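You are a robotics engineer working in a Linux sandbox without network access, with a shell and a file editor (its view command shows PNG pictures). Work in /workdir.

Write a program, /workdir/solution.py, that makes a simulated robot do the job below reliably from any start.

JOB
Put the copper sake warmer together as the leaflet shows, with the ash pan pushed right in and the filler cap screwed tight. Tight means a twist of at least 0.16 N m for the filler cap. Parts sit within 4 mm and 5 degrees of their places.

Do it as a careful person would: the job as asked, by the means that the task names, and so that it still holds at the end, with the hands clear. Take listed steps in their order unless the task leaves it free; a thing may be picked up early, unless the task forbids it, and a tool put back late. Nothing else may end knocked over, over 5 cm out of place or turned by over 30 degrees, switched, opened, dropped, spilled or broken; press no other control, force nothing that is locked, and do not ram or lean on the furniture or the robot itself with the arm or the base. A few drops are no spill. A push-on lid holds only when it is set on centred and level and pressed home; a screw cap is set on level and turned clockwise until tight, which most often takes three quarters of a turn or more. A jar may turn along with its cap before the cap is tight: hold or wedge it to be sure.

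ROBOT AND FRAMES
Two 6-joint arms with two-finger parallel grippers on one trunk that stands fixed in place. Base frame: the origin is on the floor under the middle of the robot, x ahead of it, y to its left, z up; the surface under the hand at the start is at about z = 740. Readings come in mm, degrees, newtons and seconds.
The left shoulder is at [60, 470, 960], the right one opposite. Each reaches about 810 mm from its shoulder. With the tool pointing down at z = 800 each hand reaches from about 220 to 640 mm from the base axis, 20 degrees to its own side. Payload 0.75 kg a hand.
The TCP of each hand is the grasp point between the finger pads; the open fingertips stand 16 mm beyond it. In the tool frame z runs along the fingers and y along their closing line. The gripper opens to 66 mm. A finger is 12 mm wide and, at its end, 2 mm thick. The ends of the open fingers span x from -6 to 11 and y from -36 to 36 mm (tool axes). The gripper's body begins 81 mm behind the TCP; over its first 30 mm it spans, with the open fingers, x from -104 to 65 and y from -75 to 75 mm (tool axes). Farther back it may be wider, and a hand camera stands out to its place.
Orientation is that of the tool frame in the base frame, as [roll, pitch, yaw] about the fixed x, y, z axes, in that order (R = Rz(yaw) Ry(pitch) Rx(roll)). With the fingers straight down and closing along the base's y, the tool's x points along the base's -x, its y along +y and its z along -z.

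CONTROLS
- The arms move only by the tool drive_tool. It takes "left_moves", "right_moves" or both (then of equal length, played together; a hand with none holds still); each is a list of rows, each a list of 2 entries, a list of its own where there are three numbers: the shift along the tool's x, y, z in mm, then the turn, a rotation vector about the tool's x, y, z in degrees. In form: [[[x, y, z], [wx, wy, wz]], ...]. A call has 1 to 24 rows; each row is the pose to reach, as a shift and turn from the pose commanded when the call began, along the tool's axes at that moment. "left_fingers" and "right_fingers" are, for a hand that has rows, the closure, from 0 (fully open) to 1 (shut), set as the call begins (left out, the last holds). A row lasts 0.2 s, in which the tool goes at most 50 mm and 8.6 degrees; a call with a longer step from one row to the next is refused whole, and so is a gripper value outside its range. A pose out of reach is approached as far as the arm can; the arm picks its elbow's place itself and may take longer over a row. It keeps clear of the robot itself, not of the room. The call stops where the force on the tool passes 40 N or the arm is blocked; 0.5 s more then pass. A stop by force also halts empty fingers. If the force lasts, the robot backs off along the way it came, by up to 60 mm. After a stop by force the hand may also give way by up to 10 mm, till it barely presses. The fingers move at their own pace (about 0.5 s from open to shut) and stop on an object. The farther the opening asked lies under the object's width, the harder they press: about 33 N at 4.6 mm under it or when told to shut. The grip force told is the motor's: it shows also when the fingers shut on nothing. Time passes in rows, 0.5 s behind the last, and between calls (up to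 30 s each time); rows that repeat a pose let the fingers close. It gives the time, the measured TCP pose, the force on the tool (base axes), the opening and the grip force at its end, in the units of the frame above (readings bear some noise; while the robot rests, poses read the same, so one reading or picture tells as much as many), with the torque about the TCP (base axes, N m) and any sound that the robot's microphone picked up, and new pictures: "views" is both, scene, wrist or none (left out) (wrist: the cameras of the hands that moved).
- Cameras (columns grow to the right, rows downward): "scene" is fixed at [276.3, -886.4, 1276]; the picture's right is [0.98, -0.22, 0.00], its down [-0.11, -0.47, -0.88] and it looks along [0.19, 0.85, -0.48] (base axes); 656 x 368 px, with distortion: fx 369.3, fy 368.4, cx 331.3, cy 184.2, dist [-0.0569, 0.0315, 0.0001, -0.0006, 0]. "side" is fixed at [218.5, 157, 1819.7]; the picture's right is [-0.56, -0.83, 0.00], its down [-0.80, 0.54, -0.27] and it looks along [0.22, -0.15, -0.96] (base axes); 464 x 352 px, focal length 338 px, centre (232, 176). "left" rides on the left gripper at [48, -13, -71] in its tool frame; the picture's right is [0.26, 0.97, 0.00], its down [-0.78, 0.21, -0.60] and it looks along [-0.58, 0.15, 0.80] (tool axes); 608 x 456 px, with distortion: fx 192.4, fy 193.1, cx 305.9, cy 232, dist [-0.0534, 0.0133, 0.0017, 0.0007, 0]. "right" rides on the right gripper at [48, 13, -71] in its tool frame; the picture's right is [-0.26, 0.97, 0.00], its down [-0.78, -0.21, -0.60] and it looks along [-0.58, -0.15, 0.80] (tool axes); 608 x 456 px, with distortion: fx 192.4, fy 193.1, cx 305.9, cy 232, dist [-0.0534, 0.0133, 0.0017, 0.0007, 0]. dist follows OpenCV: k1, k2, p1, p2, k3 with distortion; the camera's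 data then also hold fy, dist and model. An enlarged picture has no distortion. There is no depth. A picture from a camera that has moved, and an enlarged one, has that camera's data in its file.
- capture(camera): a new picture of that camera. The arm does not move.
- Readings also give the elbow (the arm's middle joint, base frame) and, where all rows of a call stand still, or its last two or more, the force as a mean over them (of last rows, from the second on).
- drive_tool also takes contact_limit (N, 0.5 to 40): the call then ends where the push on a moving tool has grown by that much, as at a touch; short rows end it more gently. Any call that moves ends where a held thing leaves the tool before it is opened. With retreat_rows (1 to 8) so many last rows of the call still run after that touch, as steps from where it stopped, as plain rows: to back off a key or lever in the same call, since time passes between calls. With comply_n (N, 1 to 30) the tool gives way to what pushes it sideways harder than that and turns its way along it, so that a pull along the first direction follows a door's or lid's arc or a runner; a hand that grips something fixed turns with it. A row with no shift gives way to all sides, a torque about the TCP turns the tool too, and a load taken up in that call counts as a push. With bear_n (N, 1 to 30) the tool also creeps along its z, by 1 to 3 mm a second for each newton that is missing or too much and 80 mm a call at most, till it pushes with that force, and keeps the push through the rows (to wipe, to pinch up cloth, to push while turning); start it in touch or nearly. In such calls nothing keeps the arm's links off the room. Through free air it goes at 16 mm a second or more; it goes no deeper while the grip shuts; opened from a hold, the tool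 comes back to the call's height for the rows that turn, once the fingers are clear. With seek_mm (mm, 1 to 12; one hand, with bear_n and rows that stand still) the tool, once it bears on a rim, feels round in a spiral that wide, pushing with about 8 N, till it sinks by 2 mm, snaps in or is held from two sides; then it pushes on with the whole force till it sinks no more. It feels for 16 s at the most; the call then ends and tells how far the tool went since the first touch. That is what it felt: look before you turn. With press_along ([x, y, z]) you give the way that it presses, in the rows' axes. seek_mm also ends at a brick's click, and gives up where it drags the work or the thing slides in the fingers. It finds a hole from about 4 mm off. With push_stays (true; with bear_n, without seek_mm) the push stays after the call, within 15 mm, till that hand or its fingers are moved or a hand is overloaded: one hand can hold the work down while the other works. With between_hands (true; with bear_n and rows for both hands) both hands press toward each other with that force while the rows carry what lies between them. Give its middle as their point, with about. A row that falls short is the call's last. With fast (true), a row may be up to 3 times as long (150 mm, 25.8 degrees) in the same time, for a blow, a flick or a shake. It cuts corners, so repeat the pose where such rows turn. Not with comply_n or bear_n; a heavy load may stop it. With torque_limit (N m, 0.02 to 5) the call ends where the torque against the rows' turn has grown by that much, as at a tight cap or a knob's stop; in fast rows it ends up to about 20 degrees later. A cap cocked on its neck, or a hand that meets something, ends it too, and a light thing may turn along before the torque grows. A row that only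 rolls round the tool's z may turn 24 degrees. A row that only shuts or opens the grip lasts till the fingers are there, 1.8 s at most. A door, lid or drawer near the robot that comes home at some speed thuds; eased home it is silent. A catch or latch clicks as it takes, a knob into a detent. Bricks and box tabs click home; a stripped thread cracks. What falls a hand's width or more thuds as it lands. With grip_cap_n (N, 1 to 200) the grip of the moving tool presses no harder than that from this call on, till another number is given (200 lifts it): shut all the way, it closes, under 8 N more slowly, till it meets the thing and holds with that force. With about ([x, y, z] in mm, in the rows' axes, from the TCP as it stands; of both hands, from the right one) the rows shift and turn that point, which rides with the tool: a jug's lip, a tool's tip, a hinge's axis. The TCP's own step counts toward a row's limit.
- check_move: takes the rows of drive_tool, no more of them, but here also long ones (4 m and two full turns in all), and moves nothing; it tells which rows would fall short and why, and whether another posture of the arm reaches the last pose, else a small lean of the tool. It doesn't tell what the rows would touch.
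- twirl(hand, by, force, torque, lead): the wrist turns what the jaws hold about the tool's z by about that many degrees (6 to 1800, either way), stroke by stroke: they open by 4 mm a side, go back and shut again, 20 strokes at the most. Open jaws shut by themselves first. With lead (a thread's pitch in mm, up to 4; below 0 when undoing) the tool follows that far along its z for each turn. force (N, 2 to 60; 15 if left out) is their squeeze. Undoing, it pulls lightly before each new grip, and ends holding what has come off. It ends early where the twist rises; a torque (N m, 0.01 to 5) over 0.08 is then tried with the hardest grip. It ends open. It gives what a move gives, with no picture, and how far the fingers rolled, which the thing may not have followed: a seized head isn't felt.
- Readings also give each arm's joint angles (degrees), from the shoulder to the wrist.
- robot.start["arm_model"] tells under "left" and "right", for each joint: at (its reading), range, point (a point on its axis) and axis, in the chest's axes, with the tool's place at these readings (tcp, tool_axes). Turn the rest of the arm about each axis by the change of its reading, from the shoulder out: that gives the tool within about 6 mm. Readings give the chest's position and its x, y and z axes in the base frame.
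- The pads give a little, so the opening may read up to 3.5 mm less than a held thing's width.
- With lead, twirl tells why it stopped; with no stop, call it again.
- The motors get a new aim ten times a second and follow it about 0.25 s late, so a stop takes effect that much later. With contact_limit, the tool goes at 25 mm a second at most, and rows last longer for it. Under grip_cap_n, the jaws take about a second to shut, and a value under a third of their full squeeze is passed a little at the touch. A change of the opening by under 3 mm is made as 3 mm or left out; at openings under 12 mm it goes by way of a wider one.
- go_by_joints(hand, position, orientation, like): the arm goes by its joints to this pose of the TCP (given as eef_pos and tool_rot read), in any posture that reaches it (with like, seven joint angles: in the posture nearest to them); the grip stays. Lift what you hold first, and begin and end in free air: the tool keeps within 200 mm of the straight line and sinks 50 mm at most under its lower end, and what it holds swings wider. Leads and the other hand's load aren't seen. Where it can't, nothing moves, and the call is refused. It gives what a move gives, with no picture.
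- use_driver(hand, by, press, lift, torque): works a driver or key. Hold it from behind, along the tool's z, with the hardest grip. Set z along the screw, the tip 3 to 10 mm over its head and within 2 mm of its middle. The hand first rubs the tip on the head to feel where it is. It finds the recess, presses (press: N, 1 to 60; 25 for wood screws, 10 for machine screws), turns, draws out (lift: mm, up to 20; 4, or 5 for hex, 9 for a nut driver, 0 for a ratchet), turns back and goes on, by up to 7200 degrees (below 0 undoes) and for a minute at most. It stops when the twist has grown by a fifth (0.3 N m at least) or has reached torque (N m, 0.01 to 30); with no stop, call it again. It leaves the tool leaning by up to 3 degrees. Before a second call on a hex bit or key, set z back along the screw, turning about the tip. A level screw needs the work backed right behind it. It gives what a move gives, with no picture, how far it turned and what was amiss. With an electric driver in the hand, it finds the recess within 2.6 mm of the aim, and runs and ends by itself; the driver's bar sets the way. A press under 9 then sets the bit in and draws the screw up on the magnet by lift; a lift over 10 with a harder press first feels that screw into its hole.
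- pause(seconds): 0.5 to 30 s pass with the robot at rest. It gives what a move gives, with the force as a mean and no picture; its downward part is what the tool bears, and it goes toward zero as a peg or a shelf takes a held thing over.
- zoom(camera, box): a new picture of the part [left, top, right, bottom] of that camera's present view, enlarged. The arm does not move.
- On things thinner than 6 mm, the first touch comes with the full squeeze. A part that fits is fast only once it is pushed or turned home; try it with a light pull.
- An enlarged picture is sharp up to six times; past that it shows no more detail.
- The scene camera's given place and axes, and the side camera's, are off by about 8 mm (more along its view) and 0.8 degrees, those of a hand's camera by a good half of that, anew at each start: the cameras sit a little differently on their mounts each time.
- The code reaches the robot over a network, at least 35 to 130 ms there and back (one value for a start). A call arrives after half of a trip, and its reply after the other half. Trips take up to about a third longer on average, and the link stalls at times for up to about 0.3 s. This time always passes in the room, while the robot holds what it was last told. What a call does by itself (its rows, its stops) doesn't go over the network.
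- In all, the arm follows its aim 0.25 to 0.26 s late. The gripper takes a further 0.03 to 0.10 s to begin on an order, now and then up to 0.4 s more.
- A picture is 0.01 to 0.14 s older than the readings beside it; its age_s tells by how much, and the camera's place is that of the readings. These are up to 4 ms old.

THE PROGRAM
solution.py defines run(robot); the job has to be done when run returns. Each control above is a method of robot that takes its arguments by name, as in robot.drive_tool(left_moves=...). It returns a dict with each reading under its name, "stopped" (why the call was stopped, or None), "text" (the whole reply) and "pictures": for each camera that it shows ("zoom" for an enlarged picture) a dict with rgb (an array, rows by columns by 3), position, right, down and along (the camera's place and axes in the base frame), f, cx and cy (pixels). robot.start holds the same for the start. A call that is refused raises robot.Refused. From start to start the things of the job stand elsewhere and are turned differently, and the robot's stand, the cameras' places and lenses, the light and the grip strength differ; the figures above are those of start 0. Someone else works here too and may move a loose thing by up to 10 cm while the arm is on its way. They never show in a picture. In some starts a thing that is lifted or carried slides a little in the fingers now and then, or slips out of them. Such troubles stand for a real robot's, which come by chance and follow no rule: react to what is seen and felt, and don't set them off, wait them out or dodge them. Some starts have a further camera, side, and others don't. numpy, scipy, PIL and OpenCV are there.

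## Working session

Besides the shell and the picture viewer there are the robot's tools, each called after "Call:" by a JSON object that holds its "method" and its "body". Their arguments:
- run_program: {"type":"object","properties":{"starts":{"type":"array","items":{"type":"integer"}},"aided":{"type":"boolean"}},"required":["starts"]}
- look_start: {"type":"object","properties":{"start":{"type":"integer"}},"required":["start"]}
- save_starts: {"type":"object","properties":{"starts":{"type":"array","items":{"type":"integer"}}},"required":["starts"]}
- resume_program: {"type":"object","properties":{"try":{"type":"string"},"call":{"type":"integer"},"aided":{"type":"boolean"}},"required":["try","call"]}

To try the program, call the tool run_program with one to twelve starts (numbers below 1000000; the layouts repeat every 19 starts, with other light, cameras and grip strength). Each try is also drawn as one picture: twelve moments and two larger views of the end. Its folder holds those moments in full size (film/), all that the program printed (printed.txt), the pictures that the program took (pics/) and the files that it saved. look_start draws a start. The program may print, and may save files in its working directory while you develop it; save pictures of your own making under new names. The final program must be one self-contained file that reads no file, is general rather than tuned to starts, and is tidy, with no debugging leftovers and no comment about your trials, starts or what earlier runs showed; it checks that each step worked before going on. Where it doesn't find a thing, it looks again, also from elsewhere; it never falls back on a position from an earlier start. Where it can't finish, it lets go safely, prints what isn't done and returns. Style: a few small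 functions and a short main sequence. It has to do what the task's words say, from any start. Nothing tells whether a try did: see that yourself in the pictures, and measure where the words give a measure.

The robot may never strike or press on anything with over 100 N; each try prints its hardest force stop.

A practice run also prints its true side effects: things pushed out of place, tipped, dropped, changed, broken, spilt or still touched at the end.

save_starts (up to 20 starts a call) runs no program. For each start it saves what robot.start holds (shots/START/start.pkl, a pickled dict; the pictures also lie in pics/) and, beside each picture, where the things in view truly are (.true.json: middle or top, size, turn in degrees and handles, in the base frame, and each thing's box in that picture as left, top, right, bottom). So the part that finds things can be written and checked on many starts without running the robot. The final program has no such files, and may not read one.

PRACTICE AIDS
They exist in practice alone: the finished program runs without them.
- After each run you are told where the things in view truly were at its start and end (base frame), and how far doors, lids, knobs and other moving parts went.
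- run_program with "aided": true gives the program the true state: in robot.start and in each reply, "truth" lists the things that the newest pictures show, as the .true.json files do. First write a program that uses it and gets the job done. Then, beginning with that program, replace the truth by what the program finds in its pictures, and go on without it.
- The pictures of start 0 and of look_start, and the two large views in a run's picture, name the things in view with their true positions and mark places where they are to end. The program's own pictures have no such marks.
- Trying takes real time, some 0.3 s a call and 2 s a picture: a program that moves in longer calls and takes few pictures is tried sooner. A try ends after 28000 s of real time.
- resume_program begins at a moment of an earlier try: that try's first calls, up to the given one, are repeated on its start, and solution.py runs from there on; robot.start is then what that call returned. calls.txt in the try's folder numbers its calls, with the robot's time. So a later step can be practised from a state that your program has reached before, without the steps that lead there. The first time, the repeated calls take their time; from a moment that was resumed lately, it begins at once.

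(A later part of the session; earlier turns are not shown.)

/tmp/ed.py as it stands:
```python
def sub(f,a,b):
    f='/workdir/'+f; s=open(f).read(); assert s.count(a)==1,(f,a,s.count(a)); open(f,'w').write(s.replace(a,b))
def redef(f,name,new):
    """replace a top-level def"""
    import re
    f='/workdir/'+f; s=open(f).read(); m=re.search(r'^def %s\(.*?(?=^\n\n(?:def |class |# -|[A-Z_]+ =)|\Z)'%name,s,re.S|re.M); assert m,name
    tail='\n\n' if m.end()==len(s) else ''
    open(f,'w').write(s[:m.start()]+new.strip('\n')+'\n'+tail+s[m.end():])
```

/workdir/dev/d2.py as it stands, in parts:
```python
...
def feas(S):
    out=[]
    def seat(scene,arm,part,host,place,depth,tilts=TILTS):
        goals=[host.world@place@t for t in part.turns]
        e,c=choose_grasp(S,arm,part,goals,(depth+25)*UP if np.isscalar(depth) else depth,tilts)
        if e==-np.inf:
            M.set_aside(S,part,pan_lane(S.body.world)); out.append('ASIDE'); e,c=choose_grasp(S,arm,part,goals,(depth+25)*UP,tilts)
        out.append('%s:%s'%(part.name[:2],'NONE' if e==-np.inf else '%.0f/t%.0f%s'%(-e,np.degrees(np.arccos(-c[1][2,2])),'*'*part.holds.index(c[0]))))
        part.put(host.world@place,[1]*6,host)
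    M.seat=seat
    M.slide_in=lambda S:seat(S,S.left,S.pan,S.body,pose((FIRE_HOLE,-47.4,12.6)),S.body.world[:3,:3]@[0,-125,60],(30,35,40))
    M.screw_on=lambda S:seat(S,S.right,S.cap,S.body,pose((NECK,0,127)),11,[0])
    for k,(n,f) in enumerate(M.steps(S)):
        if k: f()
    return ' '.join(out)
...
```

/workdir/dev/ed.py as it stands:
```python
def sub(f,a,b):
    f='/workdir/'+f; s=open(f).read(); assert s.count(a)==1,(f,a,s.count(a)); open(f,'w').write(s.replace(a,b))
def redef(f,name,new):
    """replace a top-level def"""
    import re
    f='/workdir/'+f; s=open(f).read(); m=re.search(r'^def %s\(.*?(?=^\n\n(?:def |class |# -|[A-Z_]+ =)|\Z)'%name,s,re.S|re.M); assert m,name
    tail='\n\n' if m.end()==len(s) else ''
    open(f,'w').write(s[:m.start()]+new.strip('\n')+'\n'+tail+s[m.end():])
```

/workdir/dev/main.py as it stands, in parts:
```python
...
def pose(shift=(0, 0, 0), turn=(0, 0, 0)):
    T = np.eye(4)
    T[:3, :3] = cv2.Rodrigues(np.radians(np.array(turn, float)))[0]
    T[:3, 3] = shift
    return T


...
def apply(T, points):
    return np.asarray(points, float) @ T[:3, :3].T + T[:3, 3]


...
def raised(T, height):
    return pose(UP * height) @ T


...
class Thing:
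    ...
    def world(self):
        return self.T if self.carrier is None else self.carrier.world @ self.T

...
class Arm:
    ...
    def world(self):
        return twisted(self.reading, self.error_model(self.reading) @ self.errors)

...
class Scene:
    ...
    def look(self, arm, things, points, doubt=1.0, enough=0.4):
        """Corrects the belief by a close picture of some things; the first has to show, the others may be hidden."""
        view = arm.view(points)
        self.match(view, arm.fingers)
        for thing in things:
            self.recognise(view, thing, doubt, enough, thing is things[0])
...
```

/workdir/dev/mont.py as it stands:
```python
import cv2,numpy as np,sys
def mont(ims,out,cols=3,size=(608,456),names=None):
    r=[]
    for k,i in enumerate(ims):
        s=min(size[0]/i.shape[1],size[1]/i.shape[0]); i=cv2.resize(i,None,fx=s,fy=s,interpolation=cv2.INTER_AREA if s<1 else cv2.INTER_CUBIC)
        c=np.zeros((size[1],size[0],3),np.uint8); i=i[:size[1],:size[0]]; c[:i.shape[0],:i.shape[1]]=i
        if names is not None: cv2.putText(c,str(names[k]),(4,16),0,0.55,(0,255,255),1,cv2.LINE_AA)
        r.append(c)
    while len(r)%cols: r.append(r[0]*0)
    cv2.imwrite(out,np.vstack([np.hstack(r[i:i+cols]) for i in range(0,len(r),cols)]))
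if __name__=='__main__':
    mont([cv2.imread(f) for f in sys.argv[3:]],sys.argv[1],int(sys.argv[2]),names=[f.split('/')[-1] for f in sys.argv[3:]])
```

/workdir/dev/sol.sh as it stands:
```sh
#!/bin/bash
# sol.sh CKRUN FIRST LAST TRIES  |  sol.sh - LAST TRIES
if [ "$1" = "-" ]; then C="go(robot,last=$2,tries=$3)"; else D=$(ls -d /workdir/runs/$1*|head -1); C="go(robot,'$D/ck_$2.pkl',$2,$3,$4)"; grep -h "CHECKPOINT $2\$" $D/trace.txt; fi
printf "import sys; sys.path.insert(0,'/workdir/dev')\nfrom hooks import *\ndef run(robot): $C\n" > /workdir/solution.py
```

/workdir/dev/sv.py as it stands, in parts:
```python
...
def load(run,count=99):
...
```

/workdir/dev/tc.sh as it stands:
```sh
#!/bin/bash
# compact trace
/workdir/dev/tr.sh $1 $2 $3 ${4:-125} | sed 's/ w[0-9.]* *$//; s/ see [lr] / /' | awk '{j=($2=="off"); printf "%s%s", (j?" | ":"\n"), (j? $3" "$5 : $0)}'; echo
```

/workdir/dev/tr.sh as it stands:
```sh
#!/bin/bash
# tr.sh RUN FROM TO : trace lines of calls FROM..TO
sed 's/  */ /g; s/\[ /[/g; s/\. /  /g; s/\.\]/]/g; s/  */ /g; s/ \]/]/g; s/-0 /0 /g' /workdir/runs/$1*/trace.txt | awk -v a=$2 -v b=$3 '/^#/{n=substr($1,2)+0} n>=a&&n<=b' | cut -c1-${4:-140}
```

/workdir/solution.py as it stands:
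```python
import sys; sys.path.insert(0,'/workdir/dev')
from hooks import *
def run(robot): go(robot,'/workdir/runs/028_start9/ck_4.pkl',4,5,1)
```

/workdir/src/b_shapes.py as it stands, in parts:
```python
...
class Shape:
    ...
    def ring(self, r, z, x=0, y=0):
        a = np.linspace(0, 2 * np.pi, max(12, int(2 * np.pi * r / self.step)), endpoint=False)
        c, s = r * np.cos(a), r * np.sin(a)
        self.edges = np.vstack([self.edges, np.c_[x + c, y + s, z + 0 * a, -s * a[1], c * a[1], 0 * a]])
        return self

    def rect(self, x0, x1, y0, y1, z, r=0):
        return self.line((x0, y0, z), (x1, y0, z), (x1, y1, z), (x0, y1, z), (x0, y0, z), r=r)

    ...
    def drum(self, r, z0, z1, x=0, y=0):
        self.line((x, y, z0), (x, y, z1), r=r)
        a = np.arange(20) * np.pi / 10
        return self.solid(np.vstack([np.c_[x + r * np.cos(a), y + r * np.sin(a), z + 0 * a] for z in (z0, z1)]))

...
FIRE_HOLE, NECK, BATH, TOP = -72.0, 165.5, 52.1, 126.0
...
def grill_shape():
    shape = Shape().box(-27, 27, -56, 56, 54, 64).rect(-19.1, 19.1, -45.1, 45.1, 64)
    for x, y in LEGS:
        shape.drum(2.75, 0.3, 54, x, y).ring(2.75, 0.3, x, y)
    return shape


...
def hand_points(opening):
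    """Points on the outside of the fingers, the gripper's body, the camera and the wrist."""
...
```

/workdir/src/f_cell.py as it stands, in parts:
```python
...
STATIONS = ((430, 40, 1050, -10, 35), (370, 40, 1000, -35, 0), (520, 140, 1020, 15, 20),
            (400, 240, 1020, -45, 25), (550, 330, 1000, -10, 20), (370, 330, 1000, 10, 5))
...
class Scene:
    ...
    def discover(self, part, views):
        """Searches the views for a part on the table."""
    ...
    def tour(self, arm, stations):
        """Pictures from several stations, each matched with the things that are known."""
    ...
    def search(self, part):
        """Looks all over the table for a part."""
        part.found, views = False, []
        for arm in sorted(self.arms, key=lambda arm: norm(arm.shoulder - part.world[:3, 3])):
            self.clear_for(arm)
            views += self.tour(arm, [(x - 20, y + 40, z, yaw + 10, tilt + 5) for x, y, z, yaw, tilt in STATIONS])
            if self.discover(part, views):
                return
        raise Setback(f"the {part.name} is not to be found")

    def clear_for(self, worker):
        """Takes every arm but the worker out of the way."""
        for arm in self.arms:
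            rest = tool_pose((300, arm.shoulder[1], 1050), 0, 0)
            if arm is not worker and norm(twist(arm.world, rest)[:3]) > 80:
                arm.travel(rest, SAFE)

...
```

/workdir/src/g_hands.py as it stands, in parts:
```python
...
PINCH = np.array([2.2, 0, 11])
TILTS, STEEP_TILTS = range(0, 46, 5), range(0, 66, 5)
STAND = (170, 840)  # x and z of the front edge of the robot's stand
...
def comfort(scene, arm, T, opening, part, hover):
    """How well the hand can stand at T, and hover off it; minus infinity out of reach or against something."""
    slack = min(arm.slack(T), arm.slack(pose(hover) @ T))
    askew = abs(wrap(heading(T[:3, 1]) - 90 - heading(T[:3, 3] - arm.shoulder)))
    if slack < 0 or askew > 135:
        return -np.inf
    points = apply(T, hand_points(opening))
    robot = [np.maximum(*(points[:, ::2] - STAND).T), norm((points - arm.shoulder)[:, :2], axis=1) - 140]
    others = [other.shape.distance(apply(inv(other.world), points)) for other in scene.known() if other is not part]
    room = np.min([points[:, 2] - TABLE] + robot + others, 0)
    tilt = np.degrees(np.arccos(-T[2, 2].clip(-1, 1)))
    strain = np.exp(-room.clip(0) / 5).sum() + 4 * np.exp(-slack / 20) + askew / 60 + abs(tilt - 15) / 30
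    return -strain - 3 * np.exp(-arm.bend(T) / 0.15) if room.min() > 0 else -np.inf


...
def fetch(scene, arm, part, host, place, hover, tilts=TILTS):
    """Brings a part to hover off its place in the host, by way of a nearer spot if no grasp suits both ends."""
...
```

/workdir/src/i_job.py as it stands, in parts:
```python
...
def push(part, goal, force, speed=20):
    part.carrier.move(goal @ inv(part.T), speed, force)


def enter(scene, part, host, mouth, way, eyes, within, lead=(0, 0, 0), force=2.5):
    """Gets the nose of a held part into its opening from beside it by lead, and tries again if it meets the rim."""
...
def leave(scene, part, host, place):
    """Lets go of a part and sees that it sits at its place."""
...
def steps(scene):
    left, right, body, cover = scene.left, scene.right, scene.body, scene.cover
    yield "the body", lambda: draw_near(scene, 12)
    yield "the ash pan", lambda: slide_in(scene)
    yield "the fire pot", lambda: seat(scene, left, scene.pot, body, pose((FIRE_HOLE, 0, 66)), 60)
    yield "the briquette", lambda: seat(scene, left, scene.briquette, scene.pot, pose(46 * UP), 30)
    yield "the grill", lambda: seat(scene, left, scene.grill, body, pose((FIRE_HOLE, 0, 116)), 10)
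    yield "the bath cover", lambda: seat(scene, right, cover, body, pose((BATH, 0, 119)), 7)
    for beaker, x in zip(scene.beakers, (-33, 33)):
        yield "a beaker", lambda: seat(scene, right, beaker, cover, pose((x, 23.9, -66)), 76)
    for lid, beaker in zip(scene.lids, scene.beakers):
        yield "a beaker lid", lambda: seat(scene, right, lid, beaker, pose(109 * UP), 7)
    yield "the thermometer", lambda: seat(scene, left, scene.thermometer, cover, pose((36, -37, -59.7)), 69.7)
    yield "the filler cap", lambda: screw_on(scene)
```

View /tmp/m.jpg

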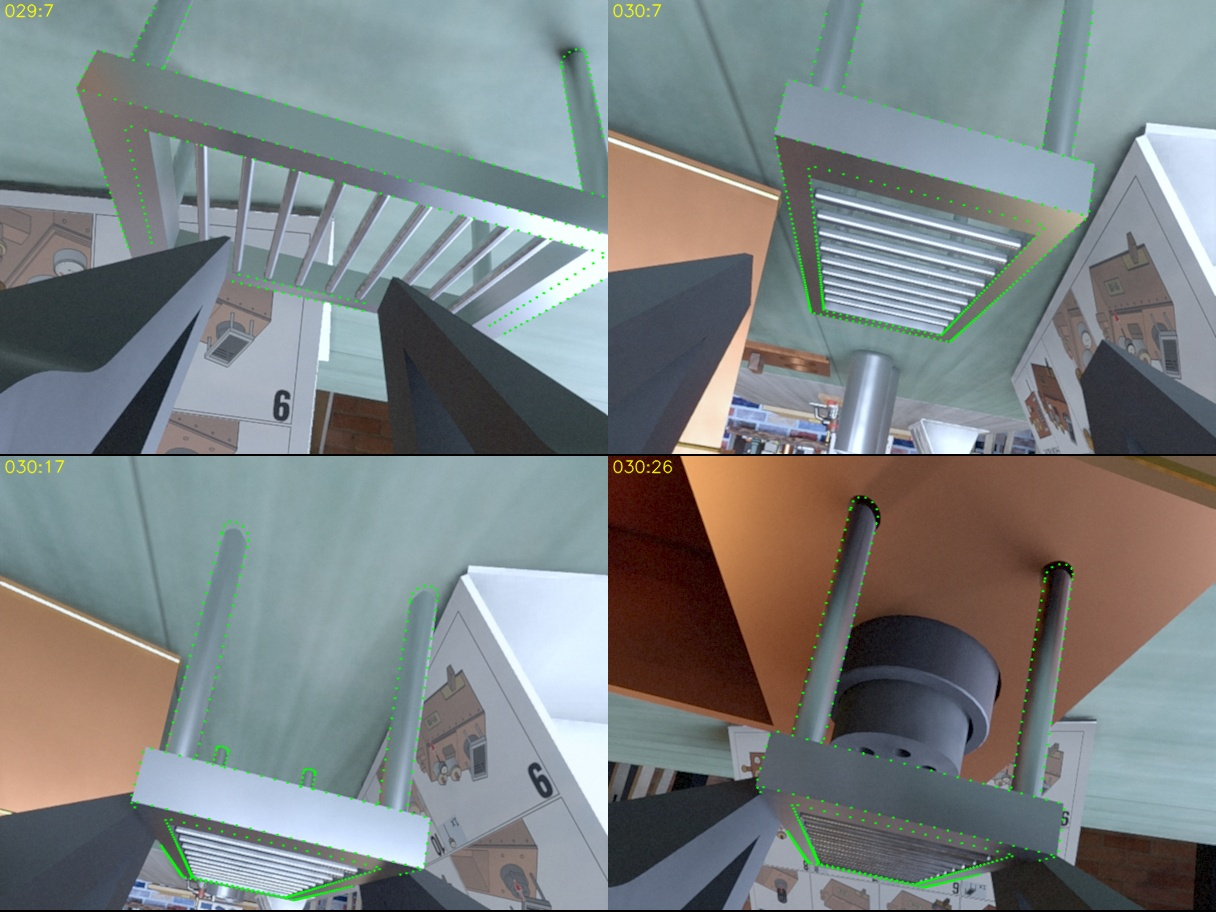

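```bash
cd /workdir/dev; python - <<'E'
from ed import *
sub('src/b_shapes.py','.rect(-19.1, 19.1, -45.1, 45.1, 64)','.rect(-22, 22, -45.1, 45.1, 64)')
sub('src/b_shapes.py','shape.drum(2.75, 0.3, 54, x, y).ring(2.75, 0.3, x, y)','shape.drum(2.85, 0.5, 54, x, y).ring(2.4, 0.5, x, y)')
sub('src/i_job.py','pose((FIRE_HOLE, 0, 116)), 10)','pose((FIRE_HOLE, 0, 110)), 16)')
sub('src/g_hands.py','''    slack = min(arm.slack(T), arm.slack(pose(hover) @ T))
''','''    back = T @ pose(-35 * UP)
    slack = min(arm.slack(T), arm.slack(back), arm.slack(pose(hover) @ T)) - 8
''')
sub('src/g_hands.py','''    points = apply(T, hand_points(opening))
''','''    points = np.vstack([apply(place, hand_points(opening)) for place in (T, back)])
''')
sub('src/g_hands.py','''np.exp(-room.clip(0) / 5).sum() + 4''','''np.exp(-room.clip(0) / 5).sum() + 3''')
sub('src/g_hands.py','''TILTS, STEEP_TILTS = range(0, 46, 5), range(0, 66, 5)''','''TILTS, STEEP_TILTS = range(0, 50, 5), range(0, 70, 5)''')
redef('src/i_job.py','seat','''
def seat(scene, arm, part, host, place, depth, aside=(0, 0, 0), tilts=TILTS):
    """Lowers a part by depth into its place in the host. A part that hides its host is first held aside."""
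    place = fetch(scene, arm, part, host, place, host.world[:3, :3] @ (aside + (depth + 25) * UP), tilts)
    scene.look(arm, [part, host], np.vstack([part.corners, host.corners]))
    enter(scene, part, host, raised(place, depth), -UP, [arm], 0.6)
    push(part, host.world @ raised(place, -2), -UP, 30)
    leave(scene, part, host, place)
''')
sub('src/i_job.py','pose((BATH, 0, 119)), 7)','pose((BATH, 0, 119)), 7, (20, 40, 10))')
sub('src/i_job.py','''    yield "the thermometer", lambda: seat(scene, left, scene.thermometer, cover, pose((36, -37, -59.7)), 69.7)''','''    yield "the thermometer", lambda: seat(scene, left, scene.thermometer, cover, pose((36, -37, -59.7)), 69.7, tilts=STEEP_TILTS)''')
sub('dev/d2.py','def seat(scene,arm,part,host,place,depth,tilts=TILTS):','def seat(scene,arm,part,host,place,depth,aside=(0,0,0),tilts=TILTS):')
sub('dev/d2.py','(depth+25)*UP if np.isscalar(depth)','host.world[:3,:3]@(aside+(depth+25)*UP) if np.isscalar(depth)')
sub('dev/d2.py',',(30,35,40))',',0,(30,35,40))')
sub('dev/d2.py',',11,[0])',',11,(0,0,0),[0])')
E
time python d2.py;  python -c "
import pickle;m=pickle.load(open('/workdir/shots/0/start.pkl','rb'))['arm_model']['left'];print(m['range'])"
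```

```text
0 (471,3,-95) las10,lgr20,rbe15,rbe15,rfi25,R2 as:8/t30 fi:4/t20 br:3/t15 gr:1/t15* ba:5/t20 be:3/t30 be:1/t25 be:4/t30 be:2/t15 th:9/t50 fi:6/t0
1 (476,1,-103) rbe15,rfi15,R1,rbe15,L0,las50 ASIDE as:7/t30 fi:4/t20 br:3/t15 gr:6/t35* ba:4/t20 be:3/t30 be:1/t20 be:4/t30 be:2/t15 th:8/t40 fi:5/t0
2 (470,23,-102) las10,rbe15,rbe15,rfi15,R2,lgr50 as:8/t30 fi:4/t15 br:3/t15 ASIDE gr:2/t15* ba:5/t20 be:3/t35 be:1/t25 be:4/t35 be:2/t15 th:7/t35 fi:5/t0
3 (461,23,-91) las5,lbe15,rbe15,rfi30,L0,R1,lgr50 as:10/t30 fi:4/t15 br:2/t15 ASIDE gr:2/t15* ba:5/t25 be:3/t35 be:2/t25 be:4/t35 be:3/t15 th:9/t30 fi:6/t0
4 (467,-3,-103) las10,rbe15,rbe15,rfi15,R2,lgr50 as:9/t30 fi:4/t20 br:3/t15 ASIDE gr:1/t15* ba:5/t15 be:2/t30 be:1/t20 be:3/t30 be:2/t15 th:8/t40 fi:5/t0
5 (463,23,-92) las10,rbe15,rbe15,rbe15,rfi20,L5 as:8/t30 fi:4/t15 br:2/t15 gr:5/t25* ba:5/t25 be:3/t35 be:2/t25 be:4/t35 be:3/t20 th:9/t30 fi:6/t0
6 (479,24,-97) las10,rbe15,rfi15,R2 as:7/t30 fi:4/t15 br:3/t15 gr:5/t35* ba:5/t25 be:3/t35 be:2/t25 be:4/t35 be:3/t20 th:8/t40 fi:5/t0
7 (464,24,-91) rbe15,rbe15,rfi30,L4,lgr50 as:7/t30 fi:4/t15 br:3/t15 ASIDE gr:2/t15* ba:5/t25 be:3/t35 be:2/t25 be:4/t35 be:3/t20 th:9/t30 fi:6/t0
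8 (463,-1,-100) las15,lgr50,rfi15,R2,lfi15,L0,R3 as:7/t35 fi:4/t20 br:3/t15 gr:2/t15* ba:4/t15 be:2/t30 be:1/t20 be:3/t30 be:2/t15 th:8/t45 fi:6/t0
9 (479,25,-96) las10,rbe15,rbe15,rfi25,R2,lgr50 as:9/t30 fi:4/t15 br:3/t15 ASIDE gr:1/t15* ba:5/t30 be:4/t40 be:2/t30 be:4/t35 be:3/t20 th:8/t40 fi:6/t0
10 (465,17,-95) las15,lbe15,rbe15,rfi25,L5 as:7/t30 fi:4/t15 br:3/t15 gr:4/t15* ba:5/t25 be:4/t45 be:1/t25 be:4/t35 be:2/t15 th:9/t45 fi:5/t0
11 (478,18,-102) las10,rbe15,rbe15,rfi15,R2,lgr50 as:8/t30 fi:4/t20 br:4/t20 ASIDE gr:2/t15* ba:5/t25 be:3/t35 be:1/t25 be:4/t35 be:3/t15 th:8/t35 fi:5/t0
12 (475,20,-102) las10,rbe15,rfi15,R3,lgr50 as:10/t30 fi:4/t15 br:3/t15 ASIDE gr:1/t15* ba:5/t25 be:3/t35 be:1/t25 be:4/t35 be:2/t15 th:8/t35 fi:5/t0
13 (469,15,-101) las10,rbe15,rbe15,rfi35,L5,lgr50 as:8/t30 fi:4/t15 br:3/t15 ASIDE gr:2/t15* ba:4/t20 be:3/t30 be:3/t35 be:4/t30 be:2/t15 th:8/t40 fi:5/t0
14 (486,12,-107) las10,rbe15,rbe15,rfi15,R3 as:7/t30 fi:5/t20 br:4/t15 gr:7/t40* ba:4/t20 be:3/t35 be:2/t30 be:4/t35 be:2/t15 th:8/t35 fi:5/t0
15 (469,0,-98) las10,rbe15,rfi15,R2,lgr50 as:9/t30 fi:4/t20 br:3/t15 ASIDE gr:2/t15* ba:5/t20 be:3/t40 be:1/t20 be:4/t30 be:2/t15 th:9/t45 fi:5/t0
16 (471,-1,-101) las10,rbe15,rbe15,rfi15,R3,lgr50 as:8/t30 fi:4/t20 br:3/t20 ASIDE gr:2/t15* ba:5/t20 be:3/t30 be:1/t25 be:3/t30 be:2/t15 th:8/t45 fi:7/t0
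17 (479,24,-98) las5,rbe15,rbe15,rfi15,R2,lgr50 as:10/t30 fi:4/t15 br:3/t15 ASIDE gr:2/t15* ba:5/t25 be:3/t35 be:2/t25 be:4/t35 be:3/t20 th:8/t40 fi:6/t0
18 (474,18,-105) las10,rbe15,rfi15,R3 as:9/t30 fi:4/t20 br:3/t20 gr:7/t35* ba:5/t20 be:3/t35 be:1/t25 be:4/t35 be:2/t15 th:7/t35 fi:5/t0
[[-175.0, 175.0], [-104.0, 70.0], [0.0, 0.0], [2.0, 178.0], [-175.0, 175.0], [-105.0, 126.0], [-175.0, 175.0]]
real	1m35.405s
user	1m34.593s
sys	0m0.082s
```

```bash
cd /workdir; dev/sol.sh 030 6 9 1
```

```text
#355 CHECKPOINT 6
```

Call:
{"method": "resume_program", "body": {"try": "030_start9", "call": 355}}

```text
start 9: the program ran to its end; ended at 598 s after 72 calls; force stops 3, the hardest at 40 N; side effects: none; picture: runs/031_start9/film.png
truly, at the start (base frame, mm): copper warmer body middle [570.0, -40.0, 809.0], turned -89.0 degrees; ash pan middle [446.0, 184.0, 755.0], turned -87.0 degrees; iron fire pot middle [544.0, 289.0, 778.0], turned -88.0 degrees; charcoal briquette middle [418.0, 310.0, 763.0], turned -64.0 degrees; snack grill middle [643.0, 192.0, 772.0], turned -3.0 degrees; bath cover middle [504.0, -390.0, 757.0], turned -94.0 degrees; tin beaker middle [630.0, -258.0, 798.0], turned -92.0 degrees; beaker lid middle [368.0, -43.0, 754.0], turned -89.0 degrees; tin beaker middle [643.0, -327.0, 798.0], turned -97.0 degrees; beaker lid middle [453.0, -188.0, 754.0], turned -101.0 degrees; sake thermometer middle [629.0, 354.0, 786.0], turned -90.0 degrees; filler cap middle [421.0, 61.0, 749.0], turned -90.0 degrees
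truly, at the end (base frame, mm): copper warmer body middle [471.0, -18.0, 809.0], turned -107.0 degrees; ash pan middle [457.0, 90.0, 768.0], turned -107.0 degrees; iron fire pot middle [500.0, 76.0, 844.0], turned -123.0 degrees; charcoal briquette middle [500.0, 75.0, 875.0], turned -81.0 degrees; snack grill middle [500.0, 78.0, 882.0], turned 73.0 degrees; bath cover middle [463.0, -42.0, 876.0], turned -107.0 degrees; tin beaker middle [495.0, -19.0, 842.0], turned -34.0 degrees; beaker lid middle [283.0, -98.0, 754.0], turned -89.0 degrees; tin beaker middle [477.0, -82.0, 842.0], turned -69.0 degrees; beaker lid middle [476.0, -294.0, 754.0], turned -101.0 degrees; sake thermometer middle [629.0, 354.0, 786.0], turned -90.0 degrees; filler cap middle [324.0, -159.0, 749.0], turned -105.0 degrees
setback 8 the beaker lid is not where it was
FAILED Missing('the beaker lid is not where it was')
```

```bash
cd /workdir; dev/tc.sh 031 0 500 | grep -v "^ \|File"; ls runs/031_start9/ov | tr '\n' ' '
```

```text
#355 seat right beaker bath cover
#355 take right beaker tilt35 hd-15
#356 grip 62 -> 61.4
#357 mv r [0 0 47] miss [0.2 -1.6 0.2 0 -0.5 -0.1] F [2 1 -6]
#358 mv r [86 -110 -0] miss [-1.5 1 2 0.6 0.3 0.1] F [14 11 2]
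#359 mv r [88 -111 -2] miss [0.8 1.8 -1.7 0.4 0.1 -0.2] F [-14 -9 -3]
#359 mv r [172 -219 -0] miss [0.8 1.8 -1.7 0.4 0.1 -0.2] F [-14 -9 -3]
#360 mv r [-1 -2 -59] miss [-0.2 -2.3 1.2 0.2 0.1 0] F [2 2 6]
#361 beaker 0.75 n233 [0.3 0.1 0.3 -0.1 0 -0]
#362 mv r [2 2 -41] miss [2.2 -1 0.8 -0.2 0.1 -0.3] F [1 2 4]
#363 beaker 0.89 n164 [-0.5 0.2 0.2 0 0 0]
#364 mv r [15 -4 -26] miss [0.1 -1.5 -1.1 -0.3 0.1 -0] F [-13 -7 2]
#365 mv r [0 2 1] miss [1.8 0.7 2.9 0.3 -0.7 0.1] F [10 5 -5]
#366 mv r [-2 -1 -3] miss [0.4 0.3 2.1 0.3 -0.3 -0.2] F [-7 -5 2]
#367 grip 0 -> 46.4
#368 mv r [0 0 60] miss [-2.6 -0.1 -6.9 -0.4 0.9 0.5] F [2 1 -10]
#369 beaker 0.76 n215 [1.4 0 0.9 -0.4 -1.1 -0]
#369 carry beaker
#370 mv r [0 0 140] miss [-1 0.1 1 0 -0.3 -0.3] F [-17 -10 -9]
#371 mv r [-129 237 -1] miss [-2.3 1.2 -1.5 -0.9 -0.3 0.2] F [-14 -16 -8]
#372 mv r [2 -1 -38] miss [2 -1.2 -0.8 0 0.3 0.1] F [16 18 2]
#373 beaker 0.69 n215 [-0.2 -0.3 -0.3 0.1 0.5 -0]
#373 bath cover 0.64 n152 [0.2 -0.2 1.3 0.6 -0.9 -0.3]
#373 line_up beaker bath cover
#374 beaker 0.81 n132 [0 0 0.1 -0.1 -0.1 0]
#374 bath cover 0.63 n130 [0 0 0.1 0.1 -0.1 -0.1] | 2.6 23.2
#375 mv r [-3 3 -14] miss [0.5 -0.1 -2.1 -0.2 -0.3 0] F [-3 -4 -1]
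#376 beaker 0.77 n191 [0 0 0 0 0 -0]
#376 bath cover 0.67 n134 [-0.1 -0.4 -0.1 -0.1 0.1 -0] | 1.5 7.6
#377 mv r [0 0 -5] miss [-0.5 -0.4 -2.7 0 0.5 -0] F [4 6 3]
#378 beaker 0.69 n215 [0 -0.1 0 0 0.1 0]
#378 bath cover 0.65 n105 [0.1 -0.1 -0.1 -0.1 0.1 0] | 1.5 0.6
#379 mv r [1 0 2] miss [0.9 -0.5 4.7 0.2 -0.4 -0.1] F [17 17 0]
#380 beaker 0.76 n191 [0 0 0 0 0 -0]
#380 bath cover 0.68 n132 [0 0.3 0.1 0.1 0 -0] | 1.3 7.5
#381 mv r [0 1 -5] miss [0.5 0 4 0.3 -0.2 -0.2] F [-13 -15 -6]
#382 beaker 0.75 n195 [0 0 0 0 0 -0]
#382 bath cover 0.70 n132 [0.2 -0.1 -0.1 0 0 0] | 0.9 7.3
#383 mv r [0 0 -4] miss [0.4 0 0.8 0.1 -0.2 0.2] F [2 3 3]
#384 beaker 0.70 n215 [0 0 0 0 0 -0]
#384 bath cover 0.68 n130 [-0.2 -0.1 0 -0.1 0.1 0] | 0.6 4.1
#385 mv r [0 0 -8] miss [0.8 -0.5 -3.4 -0.1 0.3 -0.1] F [2 1 6] | 0.6 -7.5
#386 mv r [-1 -1 -71] miss [0.4 0.1 -1.2 -0.4 0.1 -0] F [3 1 3]
#386 leave beaker bath cover
#387 mv r [0 0 0] miss [0 -0.1 -0.2 -0.1 0.1 0] F [-6 -8 -1]
#388 grip 62 -> 62.1
#389 mv r [-14 -13 39] miss [1.3 1.7 3.2 0.3 -0.4 -0] F [12 14 -2]
#390 beaker 0.74 n134 [-1.1 0.8 -10.5 0.5 -0.3 0]
#390 DONE a beaker [-0.77 0.54 -10.07 0.43 -0.35 -0]
#390 CHECKPOINT 7
#390 seat right beaker bath cover
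#390 take right beaker tilt25 hd15
#391 grip 62 -> 62.1
#392 mv r [0 0 31] miss [-1.1 -0.2 -0.6 0.1 0 -0] F [1 1 -6]
#393 mv r [152 -302 1] miss [0.4 0.4 -1.3 1.1 0.4 0.4] F [-15 -4 -4]
#394 mv r [0 0 -59] miss [0.1 1.1 -0.7 0 0.2 -0.1] F [3 0 4]
#395 beaker 0.72 n232 [-1 1.3 0.1 0.1 0 -0]
#396 mv r [1 0 -40] miss [0 0.1 -0.7 -0.2 -0.3 -0.1] F [3 2 4]
#397 beaker 0.89 n188 [-0.4 0.2 0.3 0 0.1 -0]
#398 mv r [12 3 -25] miss [0 0.3 -0.4 -0.1 0.1 -0.2] F [-14 -3 2]
#399 grip 0 -> 47.0
#400 mv r [0 0 60] miss [-2.5 1.1 -4.6 0.1 0.7 0.6] F [2 0 -9]
#401 beaker 0.83 n215 [0.7 0.6 0.1 0.1 -0.1 -0]
#401 carry beaker
#402 mv r [0 0 139] miss [-0.1 -0.3 1.7 0 -0.3 -0] F [-18 -5 -9]
#403 mv r [-166 247 -2] miss [1.1 -1.2 -2.5 -1.1 -0.5 -0.4] F [-10 -10 -7]
#404 mv r [-1 1 -36] miss [-1.5 0.1 -0.7 0.1 0 0] F [15 15 1]
#405 beaker 0.70 n216 [-0.3 0 -0.2 0 0.4 0]
#405 bath cover 0.56/0.69 n274 [0.9 -0.1 0.6 0.7 0.2 0.6]
#405 line_up beaker bath cover
#406 beaker 0.82 n152 [0.1 0 0.2 0 -0.2 -0]
#406 bath cover 0.61 n211 [0 -0.2 0.2 -0.1 -0.2 0] | 1.6 23.4
#407 mv r [0 0 -14] miss [1.4 0.4 4 0.2 -0.3 -0.1] F [13 13 -0]
#408 beaker 0.82 n174 [0 0 0 0 0 -0]
#408 bath cover 0.59/0.59/0.59 n221 [0.1 -0.2 0 -0.1 0 -0] | 2.1 13.5
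#409 mv r [-1 0 -8] miss [-0.1 0.8 -0.7 0.3 -0.1 0.3] F [1 1 3]
#410 beaker 0.77 n215 [0 0 0 0 0 -0]
#410 bath cover 0.54/0.49/0.53 n214 [0.1 0 0 0 0.1 -0.1] | 1.2 5.0
#411 mv r [1 -1 -2] miss [0.1 -0.1 -1.1 -0.3 0.1 0.1] F [1 1 3]
#412 beaker 0.77 n215 [0 0 0 0 0 -0]
#412 bath cover 0.52/0.47/0.52 n190 [-0.1 0.1 0.1 -0.1 0 0] | 1.0 1.8
#413 mv r [1 0 1] miss [0.1 0.7 -1.3 0.1 0.1 -0] F [-9 -10 -4]
#414 beaker 0.78 n215 [0 0 0 0 0 -0]
#414 bath cover 0.53/0.50/0.53 n209 [0.1 0 -0.1 0 0 -0] | 0.7 1.5
#415 mv r [0 -1 -5] miss [-0.1 -1.5 -6.5 -0.6 0.7 -0.3] F [2 1 4] | 3.0 -10.5
#416 mv r [1 0 -68] miss [0.3 -0.5 -2.4 -0.5 0.3 -0] F [1 2 3]
#416 leave beaker bath cover
#417 mv r [0 0 0] miss [-0.3 -0.3 -1.1 -0.1 0.1 0] F [-5 -6 -2]
#418 grip 62 -> 62.1
#419 mv r [-11 -10 42] miss [0.8 2.2 4.6 0.5 -0.5 -0.1] F [6 5 -4]
#420 beaker 0.80 n134 [-0.7 -0.1 -11.3 0.7 0.8 0]
#420 DONE a beaker [-0.43 -0.14 -10.79 0.7 0.73 0]
#420 CHECKPOINT 8
#420 seat right beaker lid beaker
#420 take right beaker lid tilt30 hd60
#421 grip 34 -> 34.2
#422 mv r [0 0 28] miss [-0.7 1.2 -0.2 -0.1 0.2 0.1] F [1 2 -6]
#423 mv r [-7 -163 0] miss [-1.8 -0.6 0.6 0.9 -0.3 0.2] F [11 4 -1]
#424 mv r [2 1 -150] miss [2.5 0.6 0.2 0 0.1 -0.4] F [2 -1 4]
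#425 beaker lid 0.82 n238 [0 -0.4 0.3 0 0 0]
#426 mv r [-1 1 -40] miss [0.2 1.3 0.1 -0.2 -0.2 0.6] F [-5 -2 4]
#427 beaker lid 0.08/0.09/0.05 n221 NO
#427 SETBACK the beaker lid is not where it was
main.Missing: the beaker lid is not where it was

361.jpg 363.jpg 369.jpg 373.jpg 374.jpg 376.jpg 378.jpg 380.jpg 382.jpg 384.jpg 390.jpg 395.jpg 397.jpg 401.jpg 405.jpg 406.jpg 408.jpg 410.jpg 412.jpg 414.jpg 420.jpg 425.jpg 427.jpg 
```

```bash
cd /workdir; python dev/mont.py /tmp/m.jpg 2 runs/031_start9/ov/{384,412,420,425}.jpg
```

```text
(no output)
```

View /tmp/m.jpg

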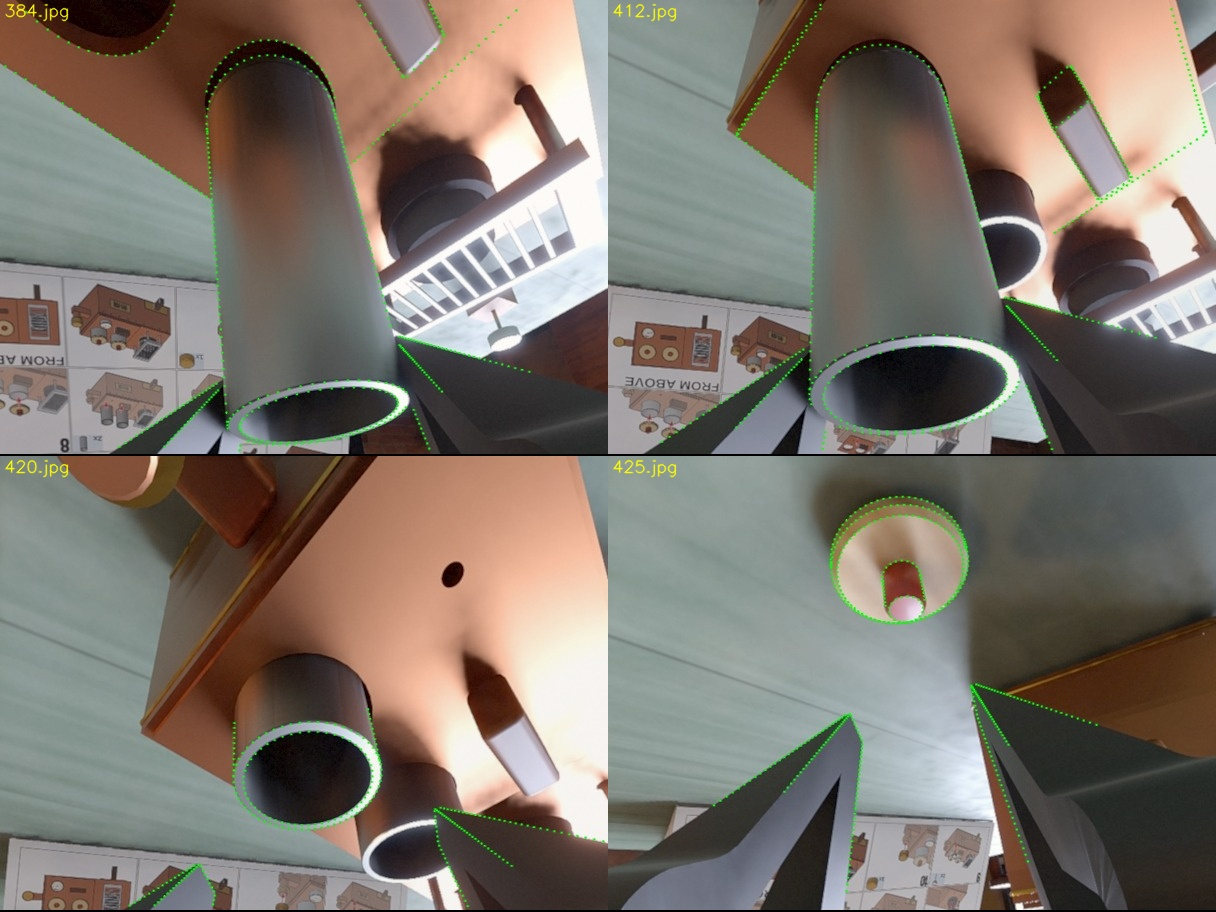

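```bash
cd /workdir/dev; python - <<'E'
from ed import *
sub('src/i_job.py','pose((x, 23.9, -66)), 76)','pose((x, 23.9, -75.5)), 85.5)')
sub('src/f_cell.py','''        """Looks all over the table for a part."""
        part.found, views = False, []
        for arm in sorted(self.arms, key=lambda arm: norm(arm.shoulder - part.world[:3, 3])):
            self.clear_for(arm)
            views += self.tour(arm, [(x - 20, y + 40, z, yaw + 10, tilt + 5) for x, y, z, yaw, tilt in STATIONS])
            if self.discover(part, views):
                return
''','''        """Looks for a part round its last place, then all over the table."""
        part.found, views, last = False, [], part.world[:3, 3]
        for arm in sorted(self.arms, key=lambda arm: norm(arm.shoulder - last)):
            self.clear_for(arm)
            x, y = np.clip(last[0], 400, 650), np.clip(last[1] * np.sign(arm.shoulder[1]), -50, 500)
            near = [(x - 50, y + dy, 1000, yaw, tilt) for dy, yaw, tilt in ((10, -10, 10), (70, -30, 0), (-30, 15, 5))]
            for stations in (near, [(x - 20, y + 40, z, yaw + 10, tilt + 5) for x, y, z, yaw, tilt in STATIONS]):
                views += self.tour(arm, stations)
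                if self.discover(part, views):
                    return
''')
E
cd ..; dev/sol.sh 031 8 11 2
```

```text
#420 CHECKPOINT 8
```

Call:
{"method": "resume_program", "body": {"try": "031_start9", "call": 420}}

```text
start 9: the program ran to its end; ended at 813 s after 165 calls; force stops 0; side effects: none; picture: runs/032_start9/film.png
truly, at the start (base frame, mm): copper warmer body middle [570.0, -40.0, 809.0], turned -89.0 degrees; ash pan middle [446.0, 184.0, 755.0], turned -87.0 degrees; iron fire pot middle [544.0, 289.0, 778.0], turned -88.0 degrees; charcoal briquette middle [418.0, 310.0, 763.0], turned -64.0 degrees; snack grill middle [643.0, 192.0, 772.0], turned -3.0 degrees; bath cover middle [504.0, -390.0, 757.0], turned -94.0 degrees; tin beaker middle [630.0, -258.0, 798.0], turned -92.0 degrees; beaker lid middle [368.0, -43.0, 754.0], turned -89.0 degrees; tin beaker middle [643.0, -327.0, 798.0], turned -97.0 degrees; beaker lid middle [453.0, -188.0, 754.0], turned -101.0 degrees; sake thermometer middle [629.0, 354.0, 786.0], turned -90.0 degrees; filler cap middle [421.0, 61.0, 749.0], turned -90.0 degrees
truly, at the end (base frame, mm): copper warmer body middle [471.0, -18.0, 809.0], turned -107.0 degrees; ash pan middle [457.0, 90.0, 768.0], turned -107.0 degrees; iron fire pot middle [500.0, 76.0, 844.0], turned -123.0 degrees; charcoal briquette middle [500.0, 75.0, 875.0], turned -81.0 degrees; snack grill middle [500.0, 78.0, 882.0], turned 73.0 degrees; bath cover middle [463.0, -42.0, 876.0], turned -107.0 degrees; tin beaker middle [496.0, -19.0, 842.0], turned -35.0 degrees; beaker lid middle [478.0, -81.0, 907.0], turned -106.0 degrees; tin beaker middle [477.0, -82.0, 842.0], turned -69.0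 degrees; beaker lid middle [495.0, -19.0, 907.0], turned -118.0 degrees; sake thermometer middle [392.0, -52.0, 873.0], turned -118.0 degrees; filler cap middle [324.0, -159.0, 749.0], turned -105.0 degrees
setback 8 the beaker lid is not where it was
setback 10 the thermometer is not where it was
FAILED Setback('the thermometer is not to be found')
```

```bash
cd /workdir; dev/tc.sh 032 428 560 110| grep -v "^ \|File" | grep -v "mv .*miss \[[-0-9. ]*\] F \[[-0-9 ]*\]$"; ls runs/032_start9/ov | tr '\n' ' '
```

```text
#429 grip 50.2 -> 50.2
#437 beaker lid 0.71 n243 [0.3 -0.2 0.2 0 0 0]
#437 seat right beaker lid beaker
#437 take right beaker lid tilt30 hd60
#438 grip 34 -> 34.2
#441 beaker lid 0.82 n239 [-1 -0.7 0.5 0.1 0 -0]
#443 beaker lid 0.86 n221 [-0.2 -0.2 0 0.1 -0.1 0]
#446 grip 0 -> 13.4
#448 beaker lid 0.85 n171 [1.9 0.8 0 0.2 -0.2 0]
#448 carry beaker lid
#451 beaker lid 0.66 n170 [0.1 0.1 -0.3 0.1 -0.1 -0]
#451 beaker 0.77 n84 [0.1 0 -1.2 0.2 0.3 0]
#451 line_up beaker lid beaker
#452 beaker lid 0.76 n148 [0 0 0.1 -0.1 0.1 0]
#452 beaker 0.90 n85 [0.1 0.4 -0.2 0.1 -0.1 0] | 3.0 21.2
#454 beaker lid 0.81 n161 [0 0 0 0 0 -0]
#454 beaker 0.91 n70 [0 0.1 0 0 -0.1 0] | 1.5 8.4
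#456 beaker lid 0.84 n171 [0 0 0 0 0 -0]
#456 beaker 0.94 n55 [0.2 0 0.1 0.1 0 0] | 1.0 3.3
#458 beaker lid 0.82 n170 [0 0 0 0 0 -0]
#458 beaker 0.91 n63 [0.1 0.1 0.1 0 0 0] | 1.3 3.4
#460 beaker lid 0.82 n170 [0 0 0 0 0 -0]
#460 beaker 0.92 n64 [0 0.1 0 0 -0.1 0] | 1.7 3.2
#462 beaker lid 0.84 n170 [0 0 0 0 0 -0]
#462 beaker 0.94 n40 [0 0.1 -0.1 -0.1 0 0] | 1.3 1.8
#464 beaker lid 0.83 n170 [0 0 0 0 0 -0]
#464 beaker 0.95 n31 [0 0 0 0 0 0] | 1.2 0.4
#466 beaker lid 0.71 n166 [0 0 0 0 0 -0]
#466 beaker 0.90 n63 [0 0.1 0 0 -0.1 -0] | 1.3 4.4
#468 beaker lid 0.82 n171 [0 0 0 0 0 0]
#468 beaker 0.95 n33 [-0.1 0 -0.1 0 -0.1 -0] | 1.4 1.1
#470 beaker lid 0.82 n170 [0 0 0 0 0 0]
#470 beaker 0.90 n53 [0.1 -0.1 0.1 0.1 0 0] | 0.7 2.3
#471 mv r [1 0 -6] miss [-0.6 -0.6 -2.4 -0.1 0 -0.1] F [4 3 5] | 0.9 -6.4
#472 leave beaker lid beaker
#474 grip 34 -> 34.2
#476 beaker lid 0.85 n187 [-0.1 0 0.2 0.3 -0.1 -0]
#476 DONE a beaker lid [-0.08 -0.01 0.22 0.29 -0.12 0]
#476 CHECKPOINT 9
#476 seat right beaker lid beaker
#476 take right beaker lid tilt15 hd60
#477 grip 34 -> 34.2
#480 beaker lid 0.81 n237 [0.1 -0.5 0.4 0.1 -0.1 -0]
#482 beaker lid 0.86 n229 [-0.3 0 0.2 0 0 0]
#485 grip 0 -> 13.4
#487 beaker lid 0.86 n161 [0.8 -0.1 -0.3 0.1 0.1 -0]
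#487 carry beaker lid
#490 beaker lid 0.82 n160 [-0.2 -0.1 -0.1 -0.2 0.5 -0]
#490 beaker 0.83 n74 [-0.3 0.3 -0.4 0.1 0 0]
#490 line_up beaker lid beaker
#491 beaker lid 0.88 n141 [0 0 0.1 0 0 -0]
#491 beaker 0.88 n74 [0.1 0 -0.2 0 0 -0] | 2.1 21.5
#493 beaker lid 0.88 n155 [0 0 0 0 0 0]
#493 beaker 0.87 n54 [-0.1 -0.1 -0.1 0 -0.1 -0] | 1.7 8.0
#495 beaker lid 0.86 n160 [0 0 0 0 0 0]
#495 beaker 0.86 n46 [0 0 -0.1 0 -0.1 -0] | 2.3 4.6
#497 beaker lid 0.88 n161 [0 0 0 0 0 -0]
#497 beaker 0.86 n43 [0.1 0 0 0 0.1 -0] | 0.9 5.1
#499 beaker lid 0.89 n160 [0 0 0 0 0 -0]
#499 beaker 0.86 n48 [0.1 0 0 0 0.1 -0] | 0.9 5.1
#501 beaker lid 0.88 n161 [0 0 0 0 0 -0]
#501 beaker 0.86 n43 [0 0 0 0 -0.1 -0] | 0.9 3.8
#502 mv r [-1 1 -8] miss [-0.7 -0.4 -2.6 -0.6 0.1 -0.1] F [-5 -5 6] | 1.0 -6.6
#503 leave beaker lid beaker
#505 grip 34 -> 34.6
#507 beaker lid 0.84 n204 [-0.1 0.6 1 1 -0.6 -0]
#507 DONE a beaker lid [-0.04 0.53 0.9 0.88 -0.49 -0]
#507 CHECKPOINT 10
#507 seat left thermometer bath cover
#507 take left thermometer tilt35 hd-15
#509 grip 50 -> 49.9
#512 thermometer 0.66 n195 [-0.3 -0.3 0.5 -0.1 0.1 0]
#514 thermometer 0.73 n185 [-0.3 0.5 0.5 0.1 -0.1 0]
#518 grip 0 -> 34.6
#520 thermometer 0.82 n183 [0.9 0.5 0.7 0.5 -1.4 -0]
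#520 carry thermometer
#525 thermometer 0.72 n183 [0.3 -0.3 -0.1 -0.2 -0.1 -0]
#525 bath cover 0.55/0.55/0.55 n301 [-1.3 -0.6 0.3 -0.6 -0.3 -0.1]
#525 line_up thermometer bath cover
#526 thermometer 0.84 n113 [-0.1 0.2 0 0.1 0 0]
#526 bath cover 0.52/0.58/0.57 n125 [-0.1 0 -0.1 0.1 -0.1 0.1] | 1.0 22.5
#528 thermometer 0.84 n134 [0 0.1 0 0.1 0.1 0]
#528 bath cover 0.50/0.61 n119 [0.5 -2.1 2.7 -1.4 -0.7 0] | 4.4 9.9
#530 thermometer 0.80 n181 [0 0 0 0 0 -0]
#530 bath cover 0.62 n104 [0.1 0 -0.3 0.1 0 0] | 1.4 0.8
#532 thermometer 0.79 n181 [0 0 0 0 0 -0]
#532 bath cover 0.62 n106 [0 0 0.2 0 0.1 -0] | 1.9 0.3
#534 thermometer 0.79 n183 [0 0 0 0 0 0]
#534 bath cover 0.62 n108 [0 0 0.1 0 0.1 0] | 1.8 1.8
#536 thermometer 0.79 n183 [0 0 0 0 0 0]
#536 bath cover 0.62 n105 [0.1 -0.1 -0.1 0 0 0] | 0.8 2.2
#537 mv l [-1 0 -6] miss [-2.5 0.5 0 0.3 0 -0.2] F [9 -18 2] | 2.7 -4.0
#538 leave thermometer bath cover
#540 grip 50 -> 50.2
#542 thermometer 0.36/0.36/0.38 n118 NO
#542 SETBACK the thermometer is not where it was
#542 recover
#544 grip 66 -> 65.9
425.jpg 427.jpg 433.jpg 435.jpg 437.jpg 441.jpg 443.jpg 448.jpg 451.jpg 452.jpg 454.jpg 456.jpg 458.jpg 460.jpg 462.jpg 464.jpg 466.jpg 468.jpg 470.jpg 476.jpg 480.jpg 482.jpg 487.jpg 490.jpg 491.jpg 493.jpg 495.jpg 497.jpg 499.jpg 501.jpg 507.jpg 512.jpg 514.jpg 520.jpg 525.jpg 526.jpg 528.jpg 530.jpg 532.jpg 534.jpg 536.jpg 542.jpg 549.jpg 551.jpg 553.jpg 555.jpg 557.jpg 559.jpg 561.jpg 563.jpg 565.jpg 569.jpg 571.jpg 573.jpg 575.jpg 577.jpg 579.jpg 581.jpg 583.jpg 585.jpg 
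```

```bash
cd /workdir; dev/tc.sh 032 527 542 125| grep " mv "; python dev/mont.py /tmp/m.jpg 3 runs/032_start9/ov/{512,514,520,528,536,542}.jpg
```

```text
#527 mv l [0 1 -14] miss [2 0 4.5 -0.4 -0.2 0.3] F [8 -15 1]
#529 mv l [-2 1 -6] miss [0.2 0.7 -3.5 0.4 0.3 0] F [-4 6 0]
#531 mv l [-1 -1 2] miss [1.1 0.3 -2.3 0.2 0 0] F [11 -19 1]
#533 mv l [-2 0 2] miss [1.1 0.4 -0.8 0 -0.1 0.1] F [8 -16 -2]
#535 mv l [-2 0 1] miss [0.3 0.7 -0.4 0.1 0 0] F [7 -12 -4]
#537 mv l [-1 0 -6] miss [-2.5 0.5 0 0.3 0 -0.2] F [9 -18 2] | 2.7 -4.0
#538 mv l [1 -2 -68] miss [1 -1.1 3.1 0 -0.2 0] F [2 -6 7]
#539 mv l [0 0 0] miss [0.1 0 0 0 -0.1 -0] F [-4 6 1]
#541 mv l [-16 12 39] miss [0.5 0.5 2.7 -0.3 -0.2 -0.1] F [8 -15 -3]
```

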